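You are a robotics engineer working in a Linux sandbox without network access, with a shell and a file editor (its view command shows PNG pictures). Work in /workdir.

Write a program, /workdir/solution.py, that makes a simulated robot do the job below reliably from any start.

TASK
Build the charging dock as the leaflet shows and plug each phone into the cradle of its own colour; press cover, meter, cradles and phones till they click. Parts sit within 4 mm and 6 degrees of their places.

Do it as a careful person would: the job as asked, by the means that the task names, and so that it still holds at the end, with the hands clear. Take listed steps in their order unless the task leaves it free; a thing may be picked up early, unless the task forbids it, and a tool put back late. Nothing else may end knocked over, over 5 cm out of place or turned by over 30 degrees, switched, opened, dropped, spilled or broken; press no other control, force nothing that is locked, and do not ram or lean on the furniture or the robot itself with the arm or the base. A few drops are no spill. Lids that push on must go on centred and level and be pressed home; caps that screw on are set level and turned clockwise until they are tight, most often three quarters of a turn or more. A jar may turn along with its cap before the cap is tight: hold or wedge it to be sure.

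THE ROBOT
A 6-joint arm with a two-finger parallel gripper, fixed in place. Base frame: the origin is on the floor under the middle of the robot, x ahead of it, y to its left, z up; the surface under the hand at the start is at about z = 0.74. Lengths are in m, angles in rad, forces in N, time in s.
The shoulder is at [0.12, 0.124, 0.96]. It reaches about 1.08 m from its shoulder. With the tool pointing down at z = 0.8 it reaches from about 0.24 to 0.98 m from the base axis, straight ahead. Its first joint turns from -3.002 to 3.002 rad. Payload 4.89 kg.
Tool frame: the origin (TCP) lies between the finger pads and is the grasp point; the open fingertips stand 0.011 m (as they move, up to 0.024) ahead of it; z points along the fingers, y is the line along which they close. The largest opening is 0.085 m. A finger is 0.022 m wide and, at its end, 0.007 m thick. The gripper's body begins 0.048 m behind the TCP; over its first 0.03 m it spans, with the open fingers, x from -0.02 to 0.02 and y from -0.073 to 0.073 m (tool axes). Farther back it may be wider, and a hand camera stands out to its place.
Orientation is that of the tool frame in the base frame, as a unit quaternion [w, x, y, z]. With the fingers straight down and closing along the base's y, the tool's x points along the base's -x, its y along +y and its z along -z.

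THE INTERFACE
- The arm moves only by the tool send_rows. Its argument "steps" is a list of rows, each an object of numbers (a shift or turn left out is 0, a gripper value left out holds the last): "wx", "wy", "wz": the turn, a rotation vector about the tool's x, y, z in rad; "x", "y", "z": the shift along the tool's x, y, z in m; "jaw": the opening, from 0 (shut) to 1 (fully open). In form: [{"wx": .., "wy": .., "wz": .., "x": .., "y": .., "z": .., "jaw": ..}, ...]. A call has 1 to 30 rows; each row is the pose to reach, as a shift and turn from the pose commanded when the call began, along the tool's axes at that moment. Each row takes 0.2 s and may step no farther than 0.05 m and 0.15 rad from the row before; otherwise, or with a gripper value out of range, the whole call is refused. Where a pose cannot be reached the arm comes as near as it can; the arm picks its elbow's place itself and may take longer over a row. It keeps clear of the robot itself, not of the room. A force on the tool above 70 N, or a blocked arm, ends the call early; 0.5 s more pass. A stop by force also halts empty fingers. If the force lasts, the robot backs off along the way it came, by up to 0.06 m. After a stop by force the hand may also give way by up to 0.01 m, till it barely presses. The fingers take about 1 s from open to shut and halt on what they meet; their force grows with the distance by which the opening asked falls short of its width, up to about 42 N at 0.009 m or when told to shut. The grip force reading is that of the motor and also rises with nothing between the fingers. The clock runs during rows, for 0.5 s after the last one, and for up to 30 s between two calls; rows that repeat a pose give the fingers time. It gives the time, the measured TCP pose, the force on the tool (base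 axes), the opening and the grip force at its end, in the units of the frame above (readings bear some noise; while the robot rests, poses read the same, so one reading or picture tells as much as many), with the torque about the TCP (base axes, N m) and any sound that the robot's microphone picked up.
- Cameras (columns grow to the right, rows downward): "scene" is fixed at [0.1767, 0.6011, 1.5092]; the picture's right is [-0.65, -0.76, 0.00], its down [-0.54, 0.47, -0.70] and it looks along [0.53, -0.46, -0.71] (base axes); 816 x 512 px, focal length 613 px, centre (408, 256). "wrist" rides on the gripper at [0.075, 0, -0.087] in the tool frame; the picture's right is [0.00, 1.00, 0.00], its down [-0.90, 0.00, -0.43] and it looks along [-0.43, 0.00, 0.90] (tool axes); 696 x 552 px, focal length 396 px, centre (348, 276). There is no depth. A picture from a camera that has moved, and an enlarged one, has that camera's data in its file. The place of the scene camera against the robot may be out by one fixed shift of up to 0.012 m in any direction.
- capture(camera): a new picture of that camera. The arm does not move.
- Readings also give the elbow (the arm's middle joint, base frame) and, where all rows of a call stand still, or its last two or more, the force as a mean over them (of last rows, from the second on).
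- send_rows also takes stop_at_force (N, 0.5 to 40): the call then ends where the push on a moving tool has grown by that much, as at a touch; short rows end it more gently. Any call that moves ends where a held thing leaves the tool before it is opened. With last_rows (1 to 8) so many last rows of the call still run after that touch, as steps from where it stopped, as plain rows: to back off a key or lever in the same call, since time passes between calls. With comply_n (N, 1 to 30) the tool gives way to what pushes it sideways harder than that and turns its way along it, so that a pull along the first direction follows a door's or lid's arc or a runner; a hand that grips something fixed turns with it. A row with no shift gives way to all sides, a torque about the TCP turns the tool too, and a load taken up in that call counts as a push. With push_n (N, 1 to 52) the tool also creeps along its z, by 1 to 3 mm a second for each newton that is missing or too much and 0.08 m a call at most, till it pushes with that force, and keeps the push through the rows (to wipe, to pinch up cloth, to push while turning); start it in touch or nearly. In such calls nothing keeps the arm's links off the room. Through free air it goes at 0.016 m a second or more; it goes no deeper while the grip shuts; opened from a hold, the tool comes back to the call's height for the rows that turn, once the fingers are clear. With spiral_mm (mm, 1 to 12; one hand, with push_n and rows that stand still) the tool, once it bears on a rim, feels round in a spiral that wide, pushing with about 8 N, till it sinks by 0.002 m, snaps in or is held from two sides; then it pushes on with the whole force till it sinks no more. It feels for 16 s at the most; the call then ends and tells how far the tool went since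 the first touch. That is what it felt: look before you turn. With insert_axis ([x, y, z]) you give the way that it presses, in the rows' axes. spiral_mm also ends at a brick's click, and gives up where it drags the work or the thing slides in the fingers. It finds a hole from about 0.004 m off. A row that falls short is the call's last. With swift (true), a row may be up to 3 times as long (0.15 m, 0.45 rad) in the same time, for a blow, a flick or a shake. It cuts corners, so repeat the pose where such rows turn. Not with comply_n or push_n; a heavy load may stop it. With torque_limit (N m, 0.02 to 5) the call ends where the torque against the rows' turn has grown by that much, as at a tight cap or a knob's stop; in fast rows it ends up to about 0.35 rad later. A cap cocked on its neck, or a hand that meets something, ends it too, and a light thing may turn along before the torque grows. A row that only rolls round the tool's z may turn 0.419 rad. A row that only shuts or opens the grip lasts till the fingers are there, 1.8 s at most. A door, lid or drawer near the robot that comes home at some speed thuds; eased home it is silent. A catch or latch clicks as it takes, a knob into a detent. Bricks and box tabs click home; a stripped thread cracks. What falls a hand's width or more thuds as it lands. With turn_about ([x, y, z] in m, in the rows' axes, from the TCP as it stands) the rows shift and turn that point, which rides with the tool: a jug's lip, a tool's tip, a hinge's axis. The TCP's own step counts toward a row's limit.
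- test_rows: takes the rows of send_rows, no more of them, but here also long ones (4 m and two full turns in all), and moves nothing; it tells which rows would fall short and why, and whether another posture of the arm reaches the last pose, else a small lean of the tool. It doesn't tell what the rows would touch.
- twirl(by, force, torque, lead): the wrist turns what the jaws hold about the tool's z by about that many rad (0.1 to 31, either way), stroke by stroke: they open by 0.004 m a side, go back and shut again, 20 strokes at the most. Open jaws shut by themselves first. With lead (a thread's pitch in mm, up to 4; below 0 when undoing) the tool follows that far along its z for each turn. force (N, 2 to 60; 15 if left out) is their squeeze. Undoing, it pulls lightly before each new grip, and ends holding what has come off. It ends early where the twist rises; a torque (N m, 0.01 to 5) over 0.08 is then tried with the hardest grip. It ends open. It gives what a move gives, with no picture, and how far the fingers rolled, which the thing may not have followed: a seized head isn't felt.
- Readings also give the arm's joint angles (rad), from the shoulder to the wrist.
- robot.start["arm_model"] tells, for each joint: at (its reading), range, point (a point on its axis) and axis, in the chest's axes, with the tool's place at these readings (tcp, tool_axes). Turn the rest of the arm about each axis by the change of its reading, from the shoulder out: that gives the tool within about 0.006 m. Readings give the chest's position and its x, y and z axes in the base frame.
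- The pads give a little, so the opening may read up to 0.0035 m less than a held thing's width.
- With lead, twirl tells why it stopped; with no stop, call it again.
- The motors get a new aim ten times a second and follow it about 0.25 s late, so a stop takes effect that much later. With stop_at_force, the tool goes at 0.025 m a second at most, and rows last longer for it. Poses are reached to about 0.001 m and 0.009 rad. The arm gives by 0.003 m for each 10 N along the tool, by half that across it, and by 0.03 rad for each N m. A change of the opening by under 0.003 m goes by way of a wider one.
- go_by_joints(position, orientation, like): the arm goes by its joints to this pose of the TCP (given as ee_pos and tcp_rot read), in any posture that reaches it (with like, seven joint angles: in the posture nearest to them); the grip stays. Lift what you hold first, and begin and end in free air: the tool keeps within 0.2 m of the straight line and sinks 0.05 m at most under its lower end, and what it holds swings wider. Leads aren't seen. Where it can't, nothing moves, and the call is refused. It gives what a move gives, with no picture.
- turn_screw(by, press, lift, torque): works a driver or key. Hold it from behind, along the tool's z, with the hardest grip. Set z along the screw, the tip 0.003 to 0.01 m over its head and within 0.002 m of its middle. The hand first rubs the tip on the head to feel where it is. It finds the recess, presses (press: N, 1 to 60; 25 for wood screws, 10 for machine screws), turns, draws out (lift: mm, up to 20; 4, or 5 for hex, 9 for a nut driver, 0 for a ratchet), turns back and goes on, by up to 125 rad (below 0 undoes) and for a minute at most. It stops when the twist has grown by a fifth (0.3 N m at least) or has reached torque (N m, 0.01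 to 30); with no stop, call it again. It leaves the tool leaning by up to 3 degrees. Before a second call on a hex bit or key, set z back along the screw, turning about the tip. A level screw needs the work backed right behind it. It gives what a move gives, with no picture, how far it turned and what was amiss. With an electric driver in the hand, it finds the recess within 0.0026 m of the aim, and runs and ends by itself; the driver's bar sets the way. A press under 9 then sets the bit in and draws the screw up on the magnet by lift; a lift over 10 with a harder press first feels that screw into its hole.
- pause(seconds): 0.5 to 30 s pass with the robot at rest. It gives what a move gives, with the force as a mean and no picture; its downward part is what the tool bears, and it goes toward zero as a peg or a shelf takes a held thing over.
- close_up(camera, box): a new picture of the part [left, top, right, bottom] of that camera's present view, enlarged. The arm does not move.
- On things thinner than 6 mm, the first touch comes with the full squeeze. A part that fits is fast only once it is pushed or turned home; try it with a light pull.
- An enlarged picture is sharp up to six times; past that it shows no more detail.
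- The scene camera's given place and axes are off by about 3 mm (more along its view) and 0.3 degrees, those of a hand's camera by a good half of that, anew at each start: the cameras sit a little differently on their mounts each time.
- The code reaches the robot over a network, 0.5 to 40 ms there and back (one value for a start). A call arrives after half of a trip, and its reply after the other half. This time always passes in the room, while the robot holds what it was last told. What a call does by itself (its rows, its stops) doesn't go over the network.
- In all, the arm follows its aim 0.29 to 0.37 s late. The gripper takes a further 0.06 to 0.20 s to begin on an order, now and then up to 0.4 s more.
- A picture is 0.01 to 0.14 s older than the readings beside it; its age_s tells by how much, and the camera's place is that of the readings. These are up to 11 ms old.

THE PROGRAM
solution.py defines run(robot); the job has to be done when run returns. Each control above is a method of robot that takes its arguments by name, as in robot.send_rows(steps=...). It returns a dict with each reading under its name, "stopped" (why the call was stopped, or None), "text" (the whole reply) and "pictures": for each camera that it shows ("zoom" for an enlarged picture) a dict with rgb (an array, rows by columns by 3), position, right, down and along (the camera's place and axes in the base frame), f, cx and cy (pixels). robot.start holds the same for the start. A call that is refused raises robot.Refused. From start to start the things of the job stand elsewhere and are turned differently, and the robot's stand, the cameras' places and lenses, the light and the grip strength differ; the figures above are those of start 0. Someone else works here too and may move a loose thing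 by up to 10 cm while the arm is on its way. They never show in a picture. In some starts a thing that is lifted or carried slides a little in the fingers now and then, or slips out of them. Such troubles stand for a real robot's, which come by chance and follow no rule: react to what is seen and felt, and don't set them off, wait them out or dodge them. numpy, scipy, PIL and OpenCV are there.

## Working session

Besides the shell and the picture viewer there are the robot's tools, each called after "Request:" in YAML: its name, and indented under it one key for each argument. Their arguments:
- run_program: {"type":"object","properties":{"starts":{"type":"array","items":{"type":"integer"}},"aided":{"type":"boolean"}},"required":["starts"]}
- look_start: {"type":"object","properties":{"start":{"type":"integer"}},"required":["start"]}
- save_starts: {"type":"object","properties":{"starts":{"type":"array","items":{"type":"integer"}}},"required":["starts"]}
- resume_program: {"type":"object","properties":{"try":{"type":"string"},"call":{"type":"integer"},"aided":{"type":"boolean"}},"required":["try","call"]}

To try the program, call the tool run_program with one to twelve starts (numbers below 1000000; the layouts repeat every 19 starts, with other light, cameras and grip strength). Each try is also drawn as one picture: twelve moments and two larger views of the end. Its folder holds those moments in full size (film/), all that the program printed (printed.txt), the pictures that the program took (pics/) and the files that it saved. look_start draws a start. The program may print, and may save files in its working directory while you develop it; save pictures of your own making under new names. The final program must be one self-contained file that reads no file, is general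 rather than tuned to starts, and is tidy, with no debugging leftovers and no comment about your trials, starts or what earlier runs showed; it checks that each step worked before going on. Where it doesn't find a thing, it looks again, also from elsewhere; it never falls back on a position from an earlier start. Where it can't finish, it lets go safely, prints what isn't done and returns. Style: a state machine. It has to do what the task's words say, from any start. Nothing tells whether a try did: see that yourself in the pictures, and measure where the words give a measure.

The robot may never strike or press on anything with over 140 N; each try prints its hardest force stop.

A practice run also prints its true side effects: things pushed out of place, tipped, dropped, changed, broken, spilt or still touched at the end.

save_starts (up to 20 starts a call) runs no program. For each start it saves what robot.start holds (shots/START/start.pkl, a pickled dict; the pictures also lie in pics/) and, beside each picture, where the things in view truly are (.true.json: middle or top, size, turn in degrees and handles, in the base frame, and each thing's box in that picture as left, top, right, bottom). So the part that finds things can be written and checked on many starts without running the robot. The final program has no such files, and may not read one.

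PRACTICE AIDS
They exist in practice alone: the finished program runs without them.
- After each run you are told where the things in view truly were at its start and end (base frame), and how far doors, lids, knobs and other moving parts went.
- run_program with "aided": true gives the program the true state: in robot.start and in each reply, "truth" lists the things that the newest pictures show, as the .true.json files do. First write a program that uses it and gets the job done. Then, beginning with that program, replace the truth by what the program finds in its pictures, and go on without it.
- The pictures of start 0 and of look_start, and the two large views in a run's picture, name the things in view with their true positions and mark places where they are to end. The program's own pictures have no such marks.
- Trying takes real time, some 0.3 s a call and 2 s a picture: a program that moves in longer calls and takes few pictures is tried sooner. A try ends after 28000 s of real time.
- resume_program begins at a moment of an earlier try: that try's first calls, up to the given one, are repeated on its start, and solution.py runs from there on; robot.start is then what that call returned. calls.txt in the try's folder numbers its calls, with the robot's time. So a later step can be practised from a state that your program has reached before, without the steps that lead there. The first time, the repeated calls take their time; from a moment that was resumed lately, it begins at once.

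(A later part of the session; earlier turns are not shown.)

```bash
cd /workdir/dev && cat src/60_job.py
```

```text
# ---------------------------------------------------------------- the job

class State(Enum):
    SURVEY = auto()
    CALIBRATE = auto()
    CHOOSE = auto()
    LOCATE = auto()
    SEARCH = auto()
    GRASP = auto()
    PARK = auto()
    CARRY = auto()
    ALIGN = auto()
    AIM = auto()
    INSERT = auto()
    PRESS = auto()
    RELEASE = auto()
    CHECK = auto()
    PUSH = auto()
    FINISH = auto()
    DONE = auto()


# Where the camera looks (x, y) and from how far, with the hand's yaw and pitch; one list for each round.
SURVEY_ROUNDS = (
    [((x, y), 0.555, 0, 0.28) for x, y in ((0.5, -0.45), (0.58, -0.22), (0.58, 0.01), (0.58, 0.24), (0.51, 0.46))],
    [((0.85 * math.cos(b), 0.85 * math.sin(b)), 0.5, b, 0.1) for b in (1.0, 0.6, 0.2, -0.2, -0.6, -1.0)],
    [((0.7 * math.cos(b), 0.7 * math.sin(b)), 0.45, b + 1.4, 0.2) for b in (-0.8, -0.4, 0, 0.4, 0.8)])

# From where a missing thing is looked for: the side and the hand's pitch.  The flat views are for one that fell.
SEARCH_SIDES = ((0, 0.2), (1.0, 0.2), (-1.0, 0.2), (-1.5, -0.2), (0, -0.2), (1.5, -0.2))

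# How often a state may be entered for one part.
PATIENCE = {State.SURVEY: 3, State.LOCATE: 15, State.SEARCH: 8, State.PARK: 7, State.CARRY: 10, State.ALIGN: 15}

# Where a part's foot is dipped toward its seat, in steps of its play; it is measured anew before each round.
DIPS = ([(0, 0), (0, 0), (1, 0), (-1, 0)],
        [(0, 0), (0, 1), (0, -1), (2, 0), (-2, 0)],
        [(0, 0), (1, 1), (-1, -1), (1, -1), (-1, 1), (0, 2), (0, -2)])
GAP = 3 * MM


class Job:
    """The state machine.  Each state is a method that returns the next state."""

    def __init__(self, robot):
        self.arm = Arm(robot)
        self.bench = Bench(self.arm.kinematics)
        self.doubts, self.views, self.rounds, self.dips = [], [], [], []
        self.visits = Counter()
        self.part = self.grip = self.sought = self.last_seen = None
        self.flip = np.eye(4)
        self.trim = np.zeros(2)
        self.weight = self.empty_grasps = 0
        self.holding = self.calibrated = False

    def run(self):
        state = State.SURVEY
        while state is not State.DONE:
            self.visits[state] += 1
            if self.visits[state] > PATIENCE.get(state, math.inf):
                state = State.FINISH
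            state = getattr(self, state.name.lower())()

    @property
    def done(self):
        return self.bench.contents(self.bench.dock)

    # moving and looking

    def shape(self, opening):
        if self.holding:
            return self.bench.with_load(self.part, self.grip), self.bench.boxes(self.part)
        return hand_points(round(opening, 3)), self.bench.boxes()

    def go(self, goal, opening=None):
        """Moves to a pose around all that is known; True if the hand got there."""
        corners = self.bench.route(self.arm.aim, goal, *self.shape(max(opening or 0, self.arm.opening)))
        return corners is not None and self.arm.move(*corners, opening=opening)

    def rise(self, height, **options):
        return self.arm.move(shifted(self.arm.aim, UP * height), **options)

    def picture(self, points=None):
        view = self.arm.look(None if points is None else self.arm.window(points))
        if self.holding:
            view.blinds.append(self.part.kind.box(self.held(), 3 * MM))
        return view

    def views_of(self, spot, distance, yaw, pitch, points=None):
        """A picture of a spot on the table, from as near to the wanted side as the arm gets (none or one)."""
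        for flatter, farther in itertools.product((0, 0.15, 0.3, 0.45, 0.6), (1, 1.2, 1.4)):
            tool = hand_pose((0, 0, 0), yaw, pitch - flatter)
            gaze = apply(tool @ MOUNT, np.array([0, -0.12, 1]) * distance * farther)
            tool = shifted(tool, (*spot[:2], self.bench.table) - gaze)
            free = self.bench.clearance([tool], *self.shape(FULL_OPENING), 0.03) >= 0.03
            if free and self.arm.kinematics.reaches(tool) and self.go(tool, None if self.holding else FULL_OPENING):
                return [self.picture(points)]
        return []

    def confirm_dock(self, view):
        """Corrects the dock's place from a close picture; False if it isn't there."""
        dock = self.bench.dock
        fit = self.bench.measure(dock, [view], [dock.frame], DOCK_SLACK)
        if fit.merit > 0.45:
            dock.put(fit.frame)
        return fit.merit > 0.25 and fit.support > 0.5

    def look_for(self, thing, last_seen=None):
        self.sought, self.last_seen = thing, thing.frame if last_seen is None else last_seen
        self.empty_grasps = 0
        return State.SEARCH

    # the part in the hand

    def held(self):
        return self.arm.tool @ self.grip.hold

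    def tool_over(self, height):
        """The tool's pose that has the held part so high above its place."""
        return self.grip.tool_for(self.bench.place_of(self.part) @ pose((*self.trim, height)) @ self.flip)

    def foot(self):
        """Where the held part's foot is, counted from its seat."""
        foot = pose((0, 0, -self.part.kind.height))
        return (inverse(self.bench.place_of(self.part) @ foot) @ self.held() @ foot)[:3, 3]

    def still_holding(self):
        self.holding = abs(self.arm.opening - self.grip.width - MM) < 5 * MM
        return self.holding

    def lost(self):
        """The part has left the fingers.  If it had only been lifted, it is likely back where it stood."""
        self.part.fallen = True
        if math.dist(self.held()[:2, 3], self.part.frame[:2, 3]) < 0.02:
            return State.LOCATE
        return self.look_for(self.part, self.held())

    def lower(self, heights):
        """Steps the part down, yielding to the walls of its seat; gives the next state once it clicks or bears."""
        arm, kind = self.arm, self.part.kind
        lever = np.linalg.norm(apply(self.grip.hold, (0, 0, -kind.height)))
        give = 0.7 * (0.15 * MM + 0.03 * lever ** 2)
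        for height in heights:
            arm.move(self.tool_over(height), rest=2)
            push, left = arm.force[2] - self.weight, self.foot()[2]
            if arm.sounds["snap"]:
                return State.RELEASE
            if not self.still_holding():
                return self.lost()
            if push > 5 and left > kind.sink / 2 + 1.5 * MM:
                return State.AIM
            if push > (18 if kind.clicks or left > 2 * MM else 5):
                return State.RELEASE if left < 2 * MM else State.ALIGN
            side = (arm.force @ self.bench.dock.frame[:3, :3])[:2]
            self.trim = self.trim + give * (side - np.clip(side, -0.5, 0.5))
        return None

    def let_go(self, margin):
        self.arm.set_opening(min(FULL_OPENING, self.grip.width + margin))
        self.holding = False
        self.rise(HOVER, stride=0.02)

    def set_down(self):
        """Stands the held part on a free spot, feeling for it; True if it is out of the hand."""
        for spot in self.bench.free_spots(self.part, self.grip):
            tool = self.grip.tool_for(spot)
            above = shifted(tool, UP * HOVER)
            if self.arm.kinematics.reaches(above) and self.go(above):
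                self.arm.move(shifted(tool, -UP * 3 * MM), stop_at_force=4)
                if self.arm.tool[2, 3] - tool[2, 3] < 7 * MM:
                    self.let_go(0.013)
                    self.part.put(spot, self.part.holder if self.part.holder is not self.bench.dock else None)
                    return True
                self.arm.move(above)
            if not self.still_holding():
                return True
        return False

    def clicks_missing(self):
        """How many latches are still open, going by the sounds since the last part was done."""
        return self.part.kind.clicks + self.arm.sounds["pop"] - self.arm.sounds["snap"]

    def poke(self, part, force):
        """Presses on a part with the shut fingertips, till it clicks or bears that force."""
        arm = self.arm
        for tool in self.bench.pokes(part):
            ready, near = (tool @ pose((0, 0, -back)) for back in (0.06, 0.005))
            if self.go(ready, 0):
                snaps = arm.sounds["snap"]
                if arm.move(near, stop_at_force=5):
                    for depth in np.arange(-2, 14) * MM:
                        arm.move(tool @ pose((0, 0, depth)))
                        push = np.linalg.norm(arm.force)
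                        if arm.sounds["snap"] > snaps or push > force or depth > 5 * MM and push < 2:
                            break
                arm.move(ready, stride=0.02)
                return

    # the states

    def survey(self):
        """Looks over the whole table, and from other sides while something is missing."""
        self.views = []
        for stations in SURVEY_ROUNDS:
            self.views += [view for station in stations for view in self.views_of(*station)]
            if self.arm.white is None:
                self.arm.white = white_of(self.views)
            for view in self.views:
                view.white = self.arm.white
            self.bench.take_stock(self.views)
            if all(thing.known for thing in self.bench.things):
                break
        if not self.bench.dock.known:
            return State.SURVEY
        return State.CHOOSE if self.calibrated else State.CALIBRATE

    def calibrate(self):
        """Finds how the camera sits on the hand, from views of the dock from all sides."""
        dock = self.bench.dock
        corners = DOCK.box(dock.frame, 0.01).surface(1)
        views = [view for yaw, pitch in ((2.3, 0), (1.4, 0.1), (0.5, 0.35), (-0.4, -0.1), (-1.6, 0.2))
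                 for view in self.views_of(dock.frame[:3, 3], 0.31, yaw, pitch, corners)]
        fit = self.bench.fit_mount(views)
        if fit.support < 0.8:
            return State.SURVEY
        self.arm.mount = self.arm.mount @ fit.mount
        for view in self.views:
            view.camera = view.camera @ fit.mount
        self.bench.table = fit.frame[2, 3] - DOCK.height
        self.bench.take_stock(self.views)
        dock.put(fit.frame)
        self.calibrated = True
        return State.CHOOSE

    def choose(self):
        """Takes the leaflet's next part."""
        if self.holding:
            return State.CARRY
        part = next((part for part in self.bench.parts if part not in self.done), None)
        if part is not self.part:
            if self.part and self.clicks_missing() > 0:
                self.doubts.append(f"a click was missing when the {self.part.name} went in")
            self.part, self.visits, self.arm.sounds = part, Counter(), Counter()
        if part is None:
            return State.FINISH
        return State.LOCATE if part.known else State.SURVEY

    def locate(self):
        """Goes over the part and measures it from close by."""
        part, bench = self.part, self.bench
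        choice = bench.choose_grip(part)
        if choice is None:
            return self.look_for(part)
        self.grip, self.flip = choice
        if not self.go(shifted(self.grip.tool_for(part.frame), UP * HOVER), self.grip.opening):
            return self.look_for(part)
        views, expected = [self.picture()], part.frame
        guesses = [expected, expected @ HALF_TURN] if part.kind is PHONE and part.holder else [expected]
        fit = bench.measure_at_rest(part, views, guesses, part.holder)
        if not fit.convincing and not (self.sought is part and fit.support > 0.45):
            return self.look_for(part)
        part.put(fit.frame, part.holder)
        change = twist(inverse(expected) @ fit.frame)
        return State.GRASP if np.linalg.norm(change * (1, 1, 1, 0.05, 0.05, 0.05)) < 8 * MM else State.LOCATE

    def search(self):
        """Looks from several sides around the place where a thing was last seen, and then everywhere."""
        thing, bench, spot = self.sought, self.bench, self.last_seen[:3, 3]
        seek, views = bench.update if thing is bench.dock else partial(bench.recover, spot=spot), []
        for side, pitch in SEARCH_SIDES if thing.fallen else SEARCH_SIDES[:3]:
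            views += self.views_of(spot, 0.42, math.atan2(spot[1], spot[0]) + side, pitch)
            if len(views) > bool(thing.holder) and seek(thing, views):
                return State.CHECK if thing.holder is bench.dock else State.CHOOSE
        if thing.fallen and views and bench.rummage(thing, views, spot):
            return State.CHOOSE
        if thing is self.part and not (thing.fallen or thing.holder):
            thing.fallen = True
            return State.SEARCH
        if not thing.holder:
            thing.put(None)
        return State.SURVEY

    def grasp(self):
        """Lowers the fingers around the part, deeper if they have shut over it before, shuts them and lifts it."""
        arm, part = self.arm, self.part
        tool = self.grip.tool_for(part.frame)
        arm.move(shifted(tool, UP * (self.grip.depth + 6 * MM)))
        if arm.move(shifted(tool, -UP * 2 * MM * min(self.empty_grasps, 3)), stop_at_force=7):
            arm.set_opening(0)
        self.empty_grasps = self.empty_grasps + 1 if arm.opening < 2 * MM else 0
        if not self.still_holding():
            arm.set_opening(self.grip.opening)
            arm.move(shifted(tool, UP * HOVER))
            return State.LOCATE if self.visits[State.GRASP] % 3 else State.SURVEY
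        self.grip.hold = inverse(arm.tool) @ part.frame
        self.trim, self.sought, self.rounds, self.visits[State.PUSH] = np.zeros(2), None, list(DIPS), 0
        self.rise(HOVER, stride=0.015)
        if not self.still_holding():
            return self.lost()
        return State.PARK if self.grip.askew else State.CARRY

    def park(self):
        """Sets the part down to grip it afresh."""
        return State.LOCATE if self.set_down() else State.CARRY

    def carry(self):
        """Brings the part over its place."""
        arrived = self.go(self.tool_over(self.part.kind.sink + self.part.kind.hover))
        if not self.still_holding():
            return self.lost()
        return State.ALIGN if arrived else State.PARK

    def align(self):
        """Measures where the dock stands now and how the part sits in the fingers."""
        arm, part = self.arm, self.part
        arm.move(self.tool_over(part.kind.sink + part.kind.hover), stride=0.015)
        if not self.confirm_dock(self.picture()) and self.sought is not self.bench.dock:
            return self.look_for(self.bench.dock)
        window = arm.window(part.kind.box(self.held(), 0.012).surface(1))
        upper = arm.look(window)
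        arm.move(self.tool_over(part.kind.sink + part.kind.hover - 20 * MM))
        if not self.still_holding():
            return self.lost()
        view = arm.look(window)
        view.layers.append(upper.rgb)
        fit = self.bench.measure_held(part, self.grip, arm.tool, view)
        slip = twist(inverse(self.held()) @ fit.frame) * (fit.support > 0.4)
        self.grip.hold = self.grip.hold @ pose(slip[:3], slip[3:])
        if -slip[2] > 0.55 * part.kind.grip_depth or np.linalg.norm(slip[3:]) > 0.2 or not self.rounds:
            part.fallen = True
            return State.PARK
        self.dips = list(self.rounds.pop(0))
        return State.AIM

    def aim(self):
        """Lines the part's foot up just above its seat."""
        arm, kind = self.arm, self.part.kind
        if not self.dips:
            return State.ALIGN
        wanted = self.trim = kind.play * np.array(self.dips.pop(0))
        for _ in range(3):
            arm.move(self.tool_over(kind.sink + GAP), stride=0.02, rest=2)
            if arm.force[2] > 4:
                return State.ALIGN
            miss = self.foot()[:2] - wanted
            self.trim = self.trim - 0.7 * miss
            if np.linalg.norm(miss) < MM:
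                break
        self.weight = arm.force[2]
        return State.INSERT if self.still_holding() else self.lost()

    def insert(self):
        """Feels the part into its seat, till just short of the floor.

        A latch jerks its part straight; against the grip that can unlatch the part underneath, so there it is let go.
        """
        kind = self.part.kind
        gripped = self.grip.depth < kind.proud and (self.visits[State.RELEASE] or not self.part.base.kind.clicks)
        heights = np.arange(kind.sink - 3.5 * MM, 2 * MM, -4 * MM)
        return self.lower(heights) or (State.PRESS if gripped else State.RELEASE)

    def press(self):
        """Presses the part home in the grip."""
        return self.lower(np.arange(1, -20, -1.5) * MM) or State.ALIGN

    def release(self):
        self.let_go(0.007 if self.part.kind is CRADLE else 0.013)
        return State.CHECK

    def check(self):
        """Looks whether the part sits in its place, and goes on once every latch has clicked."""
        part, bench = self.part, self.bench
        part.put(bench.place_of(part) @ self.flip)
        if not np.allclose(self.arm.aim, self.tool_over(HOVER), atol=0.015):
            self.go(self.tool_over(HOVER), self.grip.opening)
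        view = self.picture()
        self.confirm_dock(view)
        place = bench.place_of(part) @ self.flip
        fit = bench.measure(part, [view], [stance @ self.flip for stance in bench.stances(part)], SLOT_SLACK)
        if fit.support < 0.4 and self.sought is not part:
            return self.look_for(part)
        loose, miss = part.kind.clicks and not self.arm.sounds["snap"], math.dist(fit.frame[:3, 3], place[:3, 3])
        exact = fit.merit > 0.8 and part.kind.height < 0.05 and miss < 1.5 * MM
        part.put(fit.frame if exact or loose and self.visits[State.PUSH] != 2 else place, bench.dock)
        if self.clicks_missing() > 0 and self.visits[State.PUSH] < 3:
            return State.PUSH
        if loose and (miss > 4 * MM or self.visits[State.RELEASE] < 2):
            part.put(fit.frame, None if part.base is bench.dock else part.base)
            return State.LOCATE
        return State.CHOOSE

    def push(self):
        """Presses home with the fingertips the part, if it has not clicked, and whatever has come loose."""
        part, sounds = self.part, self.arm.sounds
        if part.kind.clicks and not sounds["snap"]:
            self.poke(part, 22)
        for suspect in dict.fromkeys([part.base, *self.done[::-1]]):
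            if suspect.kind.clicks and sounds["pop"] and self.clicks_missing() > 0:
                self.poke(suspect, 10)
        return State.CHECK

    def finish(self):
        """Empties the hand, takes it clear and tells what is left."""
        if self.holding:
            self.set_down()
        self.rise(0.08)
        left = [part.name for part in self.bench.parts if part not in self.done]
        print("Not done: " + ", ".join(left) if left else "The dock is built and the phones are plugged in.")
        for doubt in self.doubts:
            print("Unsure: " + doubt)
        return State.DONE


def run(robot):
    Job(robot).run()
```

```bash
cd /workdir/dev && cat src/50_bench.py src/40_arm.py
```

```text
# ---------------------------------------------------------------- the bench

HOVER = 52 * MM
STEEPEST = math.cos(60 * DEG)
TABLE_SLACK = (0.004, 0.004, 0.002, 0.005, 0.005, 0.07)
SLOT_SLACK = (0.003, 0.0015, 0.001, 0.008, 0.03, 0.015)
DOCK_SLACK = (0.0015, 0.0015, 0.0003, 0.002, 0.001, 0.01)


@dataclass(eq=False)
class Thing:
    """A thing on the bench.  Its pose is kept in the frame of what holds it, if anything does."""
    name: str
    kind: Kind
    colour: str = None
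    base: "Thing" = None
    seat: np.ndarray = None
    holder: "Thing" = None
    local: np.ndarray = None
    fallen: bool = False

    @property
    def known(self):
        return self.holder.known if self.holder else self.local is not None

    @property
    def frame(self):
        return self.holder.frame @ self.local if self.holder else self.local

    @property
    def upper_face(self):
        return max(self.kind.faces, key=lambda face: (self.frame @ face.frame)[2, 2])

    def put(self, frame, holder=None):
        self.holder, self.local = holder, inverse(holder.frame) @ frame if holder else frame


@dataclass
class Grip:
    """A way to hold a part: its pose in the tool's frame, its width between the fingers and how deep they reach.

    A grip that is askew is only good for moving the part aside or turning it over.
    """
    hold: np.ndarray
    width: float
    depth: float
    askew: bool

    @property
    def opening(self):
        return min(FULL_OPENING, self.width + 0.013)

    def tool_for(self, frame):
        return frame @ inverse(self.hold)

    def best_face(self, kind, gap=0.0):
        """The number of the first face that can be up when the part is set down, the hand so far over the table."""
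        for number, face in enumerate(kind.faces):
            tool = self.tool_for(face.rest)
            steady = face.size[:2].min() > 0.01 and tool[2, 2] < -STEEPEST
            if steady and apply(tool, hand_points(self.width))[:, 2].min() > gap:
                return number
        return None


def grips(kind, face, depth, rolls):
    """The ways to hold a part by the face that is up, each with its cost."""
    toppled = face is not kind.faces[0]
    pitches = (-0.65, -0.3, 0, 0.3, 0.92) if toppled else np.arange(-5, 5) * 0.13
    middle = pose((0, 0, -depth / 2))
    for quarter in range(4):
        length, width = face.size[quarter % 2], face.size[1 - quarter % 2]
        if width > FULL_OPENING - 0.010:
            continue
        reach = fingertip(width)
        shifts = np.linspace(-1, 1, 9) * length / 2 if toppled else np.linspace(-1, 1, 5) * max(0, length / 2 - 0.015)
        awkward = 3 if width < 0.01 else 0.2 * (width > length > 0.01) + 0.3 * (kind is PHONE and quarter > 0)
        for pitch, shift in itertools.product(pitches, np.unique(shifts)):
            tool = hand_pose((0, 0, 0), quarter * math.pi / 2, pitch)
            along = np.cross(tool[:3, 1], UP)
            x, y, _ = apply(tool, (0, 0, reach - depth / 2)) + shift * along
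            tool[:3, 3] = -x, -y, reach * math.cos(pitch) + 0.011 * abs(math.sin(pitch)) - depth
            for roll in rolls:
                cost = awkward + max(-2 * pitch, 4 * pitch) + 30 * abs(shift) + (roll != 0) + 250 * width * abs(roll)
                rolled = face.frame @ middle @ pose(turn=roll * along) @ inverse(middle) @ tool
                yield cost, Grip(inverse(rolled), width, depth, roll != 0)


def turning_grips(kind, face):
    """The ways to hold a toppled part: a block is set down nearer to upright, a plate goes straight to its place."""
    depth = face.size[2] - 0.3 * MM if face.size[2] < 0.01 else 0.7 * min(face.size[2], kind.height, 26 * MM)
    for cost, grip in grips(kind, face, depth, [0]):
        if kind.size[0] < 0.01:
            if grip.hold[2, 2] < -STEEPEST:
                yield cost, grip
        elif (number := grip.best_face(kind, 2.5 * MM)) is not None:
            yield cost + 10 * ((number + 1) // 2), replace(grip, askew=True)


@lru_cache
def hand_points(opening):
    boxes = hand_boxes(np.eye(4), opening)
    return np.vstack([box.surface(0.004 if k % 4 < 2 and k < 8 else 0.011) for k, box in enumerate(boxes)])


class Bench:
    """What is known of the things on the bench, and the ways around them."""

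    def __init__(self, kinematics):
        self.kinematics = kinematics
        self.table = TABLE_Z
        self.board, self.dock = Thing("leaflet", BOARD), Thing("dock", DOCK)
        self.phone_rack, self.divider_rack = Thing("phone rack", PHONE_RACK), Thing("divider rack", DIVIDER_RACK)
        module = Thing("power module", MODULE, None, self.dock, mm(MODULE_X, 0, 18))
        cover = Thing("cover", COVER, None, module, mm(MODULE_X, 0, 28))
        meter = Thing("meter", METER, None, cover, mm(MODULE_X, 0, 36.5))
        cradles = [Thing(f"{colour} cradle", CRADLE, colour, self.dock, mm(x, 0, 22))
                   for colour, x in zip(COLOURS, BAY_X)]
        dividers = [Thing(f"divider {k + 1}", DIVIDER, None, self.dock, mm(x, 0, 66), self.divider_rack,
                          pose(mm(rack_x, 0, 63))) for k, (x, rack_x) in enumerate(zip(SLOT_X, DIVIDER_RACK_X))]
        self.phones = [Thing(f"{cradle.colour} phone", PHONE, cradle.colour, cradle, cradle.seat + mm(0, 0, 128),
                             self.phone_rack, pose(mm(x, 0, 119))) for cradle, x in zip(cradles, PHONE_RACK_X)]
        self.parts = [module, cover, meter, *cradles, *dividers, *self.phones]
        self.things = [self.board, self.phone_rack, self.divider_rack, self.dock, *self.parts]

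    def contents(self, holder):
        return [part for part in self.parts if part.holder is holder]

    def boxes(self, *without):
        return [thing.kind.box(thing.frame) for thing in self.things if thing.known and thing not in without]

    def place_of(self, part):
        """Where a part belongs, in line with what it goes onto."""
        place = pose(part.seat)
        if part.base.holder is self.dock:
            place = upright(*part.base.local[:2, 3], part.seat[2], math.atan(math.tan(yaw_of(part.base.local))))
        return self.dock.frame @ place

    def stances(self, part):
        """The poses that a part may have in its place: till it has clicked, a phone tips against a wall of its slot."""
        pivot = pose((0, 0, part.kind.sink / 2 - part.kind.height))
        leans = (0, 0.07, -0.07) if part.kind is PHONE else (0,)
        return [self.place_of(part) @ pivot @ pose(turn=(0, lean, 0)) @ inverse(pivot) for lean in leans]

    # finding things

    def measure(self, thing, views, guesses, slack, kind=None):
        """Fits a thing, with all that it holds, to the pictures; gives the best fit that the guesses lead to."""
        kind, inside = kind or thing.kind, self.contents(thing)
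        edges = kind.edges
        if thing is self.dock:
            for part in inside:
                edges = edges.joined(part.kind.edges, part.local)
        fits = [Fit(np.eye(4))]
        for guess in guesses:
            blinds = [*self.boxes(thing, *inside), *(part.kind.box(guess @ part.local) for part in inside)]
            judge = partial(likeness, views, kind, thing.colour, blinds=blinds)
            fit = fit_edges(views, edges, guess, slack, blinds, judge)
            fit.merit = fit.support * judge(fit.frame[None])[0]
            fit.convincing = fit.merit > kind.least_merit and fit.seen * len(views) > 0.12
            fits.insert(-1, fit)
        return max(fits, key=lambda fit: fit.merit)

    def measure_held(self, part, grip, tool, view):
        """Fits a part in the hand.  It may have slid along the fingers and tipped about their ends."""
        closing, tips = np.abs(grip.hold[1, :3]), pose((0, 0, fingertip(grip.width)))
        slack = np.concatenate([0.003 - 0.002 * closing, 0.015 + 0.045 * closing])
        fits = [self.measure(part, [view], [tool @ grip.hold], slack * wider) for wider in (1, 3)]
        if max(fit.support for fit in fits) < 0.55:
            del view.layers[1:]
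            slips = [tool @ tips @ pose(turn=(0, tilt, 0)) @ pose((0, 0, slide)) @ inverse(tips) @ grip.hold
                     for tilt in np.arange(-4, 5) * 0.2 for slide in np.array([0, 0.4, 0.8]) * grip.depth]
            fits.append(self.measure(part, [view], slips, slack * 2))
        return max(fits, key=lambda fit: fit.merit)

    def fit_mount(self, views):
        """Fits the dock and the camera's seat on the hand, starting from the shift that best reconciles the views."""
        singles = {view: self.measure(self.dock, [view], [self.dock.frame], TABLE_SLACK) for view in views}
        views = [view for view in views if singles[view].convincing]
        if len(views) < 3:
            return Fit(self.dock.frame)
        rows = [np.hstack([np.eye(3), -view.camera[:3, :3]]) for view in views] + [0.15 * np.eye(6)[3:]]
        places = [singles[view].frame[:3, 3] for view in views] + [np.zeros(3)]
        place, shift = np.linalg.lstsq(np.vstack(rows), np.concatenate(places), rcond=None)[0].reshape(2, 3)
        for view in views:
            view.camera = view.camera @ pose(shift)
        guess = pose(place, rotvec(singles[views[0]].frame))
        fit = fit_edges(views, DOCK.edges, guess, (0.001,) * 3 + (0.005,) * 3, self.boxes(self.dock), mount_slack=0.003)
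        return replace(fit, mount=pose(shift) @ fit.mount)

    def measure_at_rest(self, thing, views, guesses, holder):
        """Fits a thing that stands in a holder or on the table, or that has fallen and may lie any way round."""
        if holder or not thing.fallen:
            return self.measure(thing, views, guesses, SLOT_SLACK if holder else TABLE_SLACK)
        kind = thing.kind.all_round
        turns = [kind.turned(turn) for turn in (np.zeros(3), *math.pi * np.eye(3))][:2 if kind.symmetric else 4]
        guesses = [guess @ turn for guess in guesses for turn in turns]
        if not kind.symmetric:
            standing = self.measure(thing, views, [guess for guess in guesses if guess[2, 2] > 0.98], TABLE_SLACK)
            if standing.convincing:
                return standing
        # Only the features of its top tell which way round it lies; where they don't show, the first guess stands.
        fits = [self.measure(thing, views, [guess], (*0.005 - 0.003 * abs(guess[2, :3]), 0.05, 0.05, 0.05), kind)
                for guess in guesses]
        return max(fits, default=Fit(np.eye(4)),
                   key=lambda fit: fit.seen * (fit.support - 0.35) + fit.merit / 8 + 0.02 * (fit is fits[0]))

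    def find(self, thing, views, guesses, holder=None):
        """Takes the best of the guesses for a thing's pose; True if the pictures bear it out."""
        fit = self.measure_at_rest(thing, views, guesses, holder)
        if fit.convincing:
            flipped = thing.kind.symmetric and thing.known and fit.frame[:3, 0] @ thing.frame[:3, 0] < 0
            thing.put(fit.frame @ HALF_TURN if flipped else fit.frame, holder)
        return fit.convincing

    def search(self, thing, views):
        """Looks all over the pictures for a thing that stands on the table; True if they show it."""
        kind, others = thing.kind, self.boxes(thing, *self.contents(thing))
        rest = pose((0, 0, self.table + kind.height))
        guesses = [guess for view in views for guess in sightings(view, kind, thing.colour, rest, others)
                   if all(box.distance(guess[:3, 3] - UP * kind.height / 2) > 0 for box in others)]
        guesses = np.reshape(guesses, (-1, 4, 4))
        order = np.argsort(-likeness(views, kind, thing.colour, guesses, others)) if len(guesses) else []
        return self.find(thing, views, guesses[order[:6]])

    def sort_phones(self, views):
        """Tells by the colours which phone stands in which slot of the rack, and which way round."""
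        phones = self.contents(self.phone_rack)
        slots = np.array([phone.frame @ flip for phone in phones for flip in (np.eye(4), HALF_TURN)])
        blinds = [PHONE.box(phone.frame, -MM) for phone in phones]
        merits = np.array([likeness(views, PHONE, phone.colour, slots, blinds).reshape(-1, 2) for phone in phones])
        for k, slot in zip(*linear_sum_assignment(merits.max(2), maximize=True)):
            phones[k].put(slots[2 * slot + merits[k, slot].argmax()], self.phone_rack)

    def update(self, thing, views):
        """Finds a thing where it was, or else on the table; True if the pictures show it."""
        if thing.holder is self.phone_rack:
            self.sort_phones(views)
        found = (thing.known and self.find(thing, views, [thing.frame], thing.holder)
                 or not thing.holder and self.search(thing, views))
        if found and thing in (self.phone_rack, self.divider_rack):
            # A row of slots also matches when it is slid along itself.
            self.find(thing, views, [thing.frame @ pose(mm(slide, 0, 0)) for slide in (0, 18, -18, 36, -36)])
        if found and thing is self.phone_rack and self.contents(thing):
            self.sort_phones(views)
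        return found

    def recover(self, part, views, spot):
        """Finds a part that was last seen at a spot and stands upright: in its seat, in its rack or on the table."""
        near_seat = math.dist(spot[:2], self.place_of(part)[:2, 3]) < 0.06
        if near_seat and self.find(part, views, self.stances(part), self.dock):
            return True
        if part.holder:
            self.update(part.holder, views)
        return (part.holder or not part.fallen) and self.update(part, views)

    def rummage(self, part, views, spot):
        """Finds a part that fell near a spot, however it lies."""
        levels = self.table, self.dock.frame[2, 3]
        return self.find(part, views, tumbles(views, part.kind, part.colour, spot, levels, self.boxes(part)))

    def take_stock(self, views):
        for thing in self.things:
            if not thing.holder:
                self.update(thing, views)

    # keeping clear

    def clearance(self, tools, points, boxes, enough):
        """The least gap between the boxes or the table and the arm, whose hand and load are given as points."""
        least = enough
        for tool in tools:
            hand, links = apply(tool, points), self.kinematics.links(tool)
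            least = min(least, hand[:, 2].min() - self.table, links[:, 2].min() - 0.06 - self.table)
            for box in boxes:
                least = min(least, box.distance(links).min() - 0.052)
                if box.distance(tool[:3, 3]) < 0.22 + least:
                    least = min(least, box.distance(hand).min())
            if least < 0:
                break
        return least

    def drawn_in(self, tool, height):
        """The pose raised to a height, and brought as much nearer as the arm needs there."""
        tool = shifted(tool, UP * (height - tool[2, 3]))
        inward = unit((self.kinematics.origin - tool[:3, 3]) * (1, 1, 0))
        for _ in range(25):
            if self.kinematics.solve(tool)[1] > 0.25:
                break
            tool = shifted(tool, 0.01 * inward)
        return tool

    def route(self, start, goal, points, boxes):
        """The corners of the lowest way up, across and down that keeps clear of the boxes, or None."""
        ends = self.clearance([start, goal], points, boxes, 0.012)
        for margin in (0.012, 0.004):
            for height in max(start[2, 3], goal[2, 3]) + np.arange(0, 0.4, 0.02):
                corners = [start, self.drawn_in(start, height), self.drawn_in(goal, height), goal]
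                up, across, down = (self.kinematics.line(a, b, 0.012, 0.08) for a, b in itertools.pairwise(corners))
                steep = min(ends, margin) - 0.002
                if (all(self.kinematics.reaches(tool, 0.1) for tool in up + across + down)
                        and self.clearance(across, points, boxes, margin) >= margin
                        and self.clearance(up + down, points, boxes, steep) >= steep):
                    return [b for a, b in itertools.pairwise(corners) if not np.allclose(a, b, atol=1e-4)] or [goal]
        return None

    def with_load(self, part, grip):
        """The points of the hand with a part in it."""
        return np.vstack([hand_points(grip.width), part.kind.box(grip.hold).surface(0.008)])

    def choose_grip(self, part):
        """The handiest grip to pick the part up, carry it and set it in, and its turn in its place; or None."""
        boxes, place = self.boxes(part), self.place_of(part)
        flips = [np.eye(4), HALF_TURN] if part.kind.symmetric else [np.eye(4)]
        kind, face = part.kind, part.upper_face
        depth = min(kind.grip_depth, kind.proud - 2 * MM) if part.holder else kind.grip_depth
        rolls = [0] if part.holder else np.arange(-3, 4) * 0.13
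        ways = grips(kind, face, depth, rolls) if face is kind.faces[0] else turning_grips(kind, face)
        options = []
        for (cost, grip), flip in itertools.product(ways, flips):
            pick, put = grip.tool_for(part.frame), grip.tool_for(part.frame if grip.askew else place @ flip)
            tools = pick, shifted(pick, UP * HOVER), put, shifted(put, UP * (kind.sink + kind.hover))
            if all(map(self.kinematics.reaches, tools)):
                turns = sum(self.kinematics.solve(tool)[2] ** 2 for tool in (pick, put))
                options.append((cost + 0.05 * turns, grip, flip, tools))
        best, least = None, math.inf
        for cost, grip, flip, (pick, lifted, put, hover) in sorted(options, key=lambda option: option[0]):
            if cost >= least:
                break
            gap = self.clearance([pick, shifted(pick, UP * HOVER / 2), lifted], hand_points(grip.opening), boxes, 0.007)
            cost += 250 * (0.007 - gap)
            if (gap > 0.001 and cost < least
                    and self.clearance([shifted(put, UP * 0.003)], hand_points(grip.width + 0.006), boxes, 0.001) > 0
                    and self.route(lifted, hover, self.with_load(part, grip), boxes)):
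                best, least = (grip, flip), cost
        return best

    def free_spots(self, part, grip):
        """Poses in which a held part can be set down, best first: its slot in the rack, or room between the things."""
        if part.holder not in (None, self.dock):
            yield from (part.frame @ pose((shift * MM, 0, 0)) for shift in (0, 1.5, -1.5, 3, -3))
            return
        boxes, number = self.boxes(part), grip.best_face(part.kind)
        if number is not None:
            places = [thing.frame[:2, 3] for thing in self.things if thing.known and thing is not self.board]
            spots = np.vstack([np.linspace(a, b, 6)[1:-1] for a, b in itertools.combinations(places, 2)])
            spots = np.column_stack([spots, np.full(len(spots), self.table)])
            room = np.min([box.distance(spots) for box in boxes], axis=0) - part.kind.size[:2].max() / 2
            way = np.linalg.norm(spots[:, :2] - part.frame[:2, 3], axis=1)
            order = np.argsort(0.05 * way + 0.2 * abs(np.hypot(*spots.T[:2]) - 0.6) - np.minimum(room, 0.1))
            order = order[(room[order] > 0.01) & (way[order] > 0.04)][:20]
            rest = part.kind.faces[number].rest
            yaw = split_turn(grip.tool_for(part.frame))[0] - split_turn(grip.tool_for(rest))[0]
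            for k, eighths in itertools.product(order, (1, -1, 0, 2, -2, 3, -3, 4)):
                frame = upright(*spots[k], yaw + eighths * math.pi / 4) @ rest
                tool = grip.tool_for(frame)
                if self.kinematics.reaches(tool) and self.clearance([tool], hand_points(grip.opening), boxes, MM) > 0:
                    yield frame
        yield part.frame

    def pokes(self, part):
        """Poses, best first, in which the shut fingertips rest on a part that sits in the dock.

        The cover is pressed at one end; a cradle with a phone in it too, with the hand leaning outward.
        A loose phone is pressed with the fingers' inner edge, so that it is free of them when its latch rights it.
        """
        crowded = any(other.base is part and other.holder is self.dock for other in self.phones)
        ends = (1, -1) if crowded or part.kind is COVER else (0,)
        side = np.sign(apply(inverse(self.place_of(part)), part.frame[:3, 3])[0]) * (part.kind is PHONE)
        slants = [(0.45, 0), (0.55, 0), (0.7, 0)] if crowded else [(0, 0), (0, 0.25), (0, -0.25)]
        options = []
        for end, quarter, (lean, pitch) in itertools.product(ends, range(4), slants):
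            half_x, half_y = mm(7, 11) if quarter % 2 else mm(11, 7)
            edge = part.frame @ pose((0, end * part.kind.size[1] / 2, 0), (-end * lean, 0, 0))
            spot = side * (half_x - 4.5 * MM), end * (half_y - (4 if crowded else 7) * MM), 0.011 * abs(pitch)
            tool = edge @ hand_pose(spot, quarter * math.pi / 2, pitch) @ pose((0, 0, -fingertip(0)))
            poses = [tool @ pose((0, 0, -back)) for back in (0.002, 0.03, 0.06)]
            if all(map(self.kinematics.reaches, poses)):
                gap = self.clearance(poses, hand_points(0), self.boxes(part), 0.002)
                cost = abs(self.kinematics.solve(tool)[2]) + 10 * lean + 40 * abs(pitch) - 3000 * gap
                options.append((cost, tool, gap))
        return [tool for _, tool, gap in sorted(options, key=lambda option: option[0]) if gap > 0]


# ---------------------------------------------------------------- moving

HAND_DOWN = np.diag([-1.0, 1.0, -1.0, 1.0])
FULL_OPENING = 0.085
SHORTFALL = "out of reach, approached as far as the arm can"


def hand_pose(position, yaw, pitch=0.0):
    """Fingers down; at yaw 0 the camera is on the robot's side.  Pitch turns the camera's gaze downward."""
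    return upright(*position, yaw) @ HAND_DOWN @ pose(turn=(0, pitch, 0))


def split_turn(tool):
    """The hand's orientation as a yaw and, in the axes turned by it, a lean about a level axis."""
    x, y, z, w = Rotation.from_matrix((tool @ HAND_DOWN)[:3, :3]).as_quat()
    yaw = wrap(2 * math.atan2(z, w))
    return yaw, rotvec(pose(turn=(0, 0, -yaw)) @ tool @ HAND_DOWN)


class Kinematics:
    """Closed-form reach of the arm in its elbow-up posture."""
    WRIST_LIMIT = 2.95

    def __init__(self, start):
        model = start["arm_model"]
        points, across = np.array(model["point"]), np.array(model["axis"][1])
        flat = points - np.outer((points - points[0]) @ across, across)
        self.origin = points[0] + start["chest position"]
        self.upper, self.fore = np.linalg.norm(flat[3] - flat[1]), np.linalg.norm(flat[4] - flat[3])
        self.knuckle = np.linalg.norm(np.cross(points[6] - points[5], model["axis"][6]))
        self.sideways = (points[5] - points[0]) @ across
        self.hand = np.linalg.norm(np.cross(np.array(model["tcp"]) - points[5], model["axis"][5]))

    def wrist_joints(self, tool):
        """The first joint's angle and the places of the three wrist joints, from the hand inward."""
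        wrist = tool[:3, 3] - self.hand * tool[:3, 2]
        x, y, _ = wrist - self.origin
        first = math.atan2(y, x) - math.asin(min(1, self.sideways / math.hypot(x, y)))
        across = np.array([-math.sin(first), math.cos(first), 0])
        middle = wrist - self.knuckle * unit(np.cross(tool[:3, 2], across))
        return first, wrist, middle, middle - self.sideways * across

    def solve(self, tool):
        """The first joint, the elbow's bend (zero beyond reach) and the last joint."""
        first, wrist, middle, inner = self.wrist_joints(tool)
        cosine = (math.dist(inner, self.origin) ** 2 - self.upper ** 2 - self.fore ** 2) / (2 * self.upper * self.fore)
        x, y, _ = (wrist - middle) @ tool[:3, :3]
        return first, math.acos(np.clip(cosine, -1, 1)), math.atan2(y, -x)

    def reaches(self, tool, bend=0.2):
        _, elbow, last = self.solve(tool)
        return bend < elbow < 2.8 and abs(last) < self.WRIST_LIMIT

    def links(self, tool):
        """Points along the middle of the wrist and the forearm."""
        _, wrist, middle, inner = self.wrist_joints(tool)
        toward = unit(inner - self.origin)
        span = math.dist(inner, self.origin)
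        along = (span ** 2 + self.upper ** 2 - self.fore ** 2) / (2 * span)
        rise = math.sqrt(max(0, self.upper ** 2 - along ** 2))
        elbow = self.origin + along * toward + rise * unit(UP - toward[2] * toward)
        return np.vstack([np.linspace(a, b, 10) for a, b in itertools.pairwise((wrist, middle, inner, elbow))])

    def line(self, start, goal, stride, turn=0.13):
        """Poses from start to goal; the wrist turns the way that its joint allows."""
        (yaw_a, lean_a), (yaw_b, lean_b) = split_turn(start), split_turn(goal)
        (first_a, _, last_a), (first_b, _, last_b) = self.solve(start), self.solve(goal)
        swing = (first_b - last_b) - (first_a - last_a)
        swing += wrap(yaw_b - yaw_a - swing)
        shift = goal[:3, 3] - start[:3, 3]
        angle = abs(swing) + np.linalg.norm(lean_b - lean_a)
        count = max(1, math.ceil(max(np.linalg.norm(shift) / stride, angle / turn)))
        return [upright(*start[:3, 3] + s * shift, yaw_a + s * swing) @ pose(turn=lean_a + s * (lean_b - lean_a))
                @ HAND_DOWN for s in np.arange(1, count + 1) / count]


class Arm:
    """Sends the hand to poses in the base frame and takes pictures with its camera."""

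    def __init__(self, robot):
        self.robot = robot
        self.kinematics = Kinematics(robot.start)
        self.mount = MOUNT
        self.camera_offsets = []
        self.white = None
        self.sounds = Counter()
        self.read(robot.start)
        self.aim = self.tool

    def read(self, reply):
        w, x, y, z = reply["tcp_rot"]
        self.tool = pose(reply["ee_pos"], Rotation.from_quat([x, y, z, w]).as_rotvec())
        self.opening = reply["grip_width"]
        self.force = np.array(reply.get("mean force", reply["wrist_force"]))
        self.halted = bool(reply["stopped"]) or SHORTFALL in reply
        self.listen(reply)

    def listen(self, reply):
        self.sounds.update({sound: str(reply.get("heard")).count(sound) for sound in ("snap", "pop")})

    def send(self, poses, opening=None, **options):
        """Runs through the poses; True if nothing ended the move early."""
        while poses:
            batch, poses = poses[:30], poses[30:]
            rows = [dict(zip(("x", "y", "z", "wx", "wy", "wz"), map(float, twist(inverse(self.aim) @ T))))
                    for T in batch]
            if opening is not None:
                for row in rows:
                    row["jaw"] = float(np.clip(opening / FULL_OPENING, 0, 1))
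            try:
                self.read(self.robot.send_rows(steps=rows, **options))
            except self.robot.Refused:
                return False
            self.aim = self.tool if self.halted else batch[-1]
            if self.halted:
                return False
        return True

    def move(self, *goals, opening=None, stride=0.04, rest=0, **options):
        """Straight lines through the goals, halting at each; rest adds rows at the last one."""
        poses = []
        for goal in goals:
            poses += poses[-1:] + self.kinematics.line(poses[-1] if poses else self.aim, goal, stride)
        return self.send(poses + poses[-1:] * rest, opening, **options)

    def set_opening(self, opening):
        self.send([self.aim], opening)

    def window(self, points):
        """The part of the wrist camera's view that holds the points."""
        whole = View(self.robot.start["pictures"]["wrist"], self.tool @ self.mount)
        size = np.array(whole.rgb.shape[1::-1], float)
        pixels = whole.project(points)
        low, high = np.clip(pixels.min(0), 0, size), np.clip(pixels.max(0), 0, size)
        span = size * np.clip(((high - low) / size).max(), 1 / 5, 1)
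        corner = np.clip((low + high - span) / 2, 0, size - span)
        return [int(v) for v in (*corner, *(corner + span))]

    def look(self, window=None):
        """A wrist picture, whole or enlarged."""
        reply = self.robot.close_up(camera="wrist", box=window) if window else self.robot.capture(camera="wrist")
        picture = reply["pictures"]["zoom" if window else "wrist"]
        self.listen(reply)
        # The camera's stated axes have more digits than the tool's, but a fixed offset against them.
        stated = stated_camera(picture)
        nominal = self.tool @ MOUNT
        self.camera_offsets.append(np.concatenate([stated[:3, 3] - nominal[:3, 3], rotvec(stated @ inverse(nominal))]))
        offset = np.mean(self.camera_offsets, axis=0)
        camera = pose(turn=-offset[3:]) @ stated
        camera[:3, 3] = (stated[:3, 3] - offset[:3] + nominal[:3, 3]) / 2
        self.tool = camera @ inverse(MOUNT)
        return View(picture, self.tool @ self.mount, hand_boxes(self.tool, self.opening)[:9], self.white)


def stated_camera(picture):
    axes = np.column_stack([picture["right"], picture["down"], picture["along"]])
    return pose(picture["position"], Rotation.from_matrix(axes).as_rotvec())
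```

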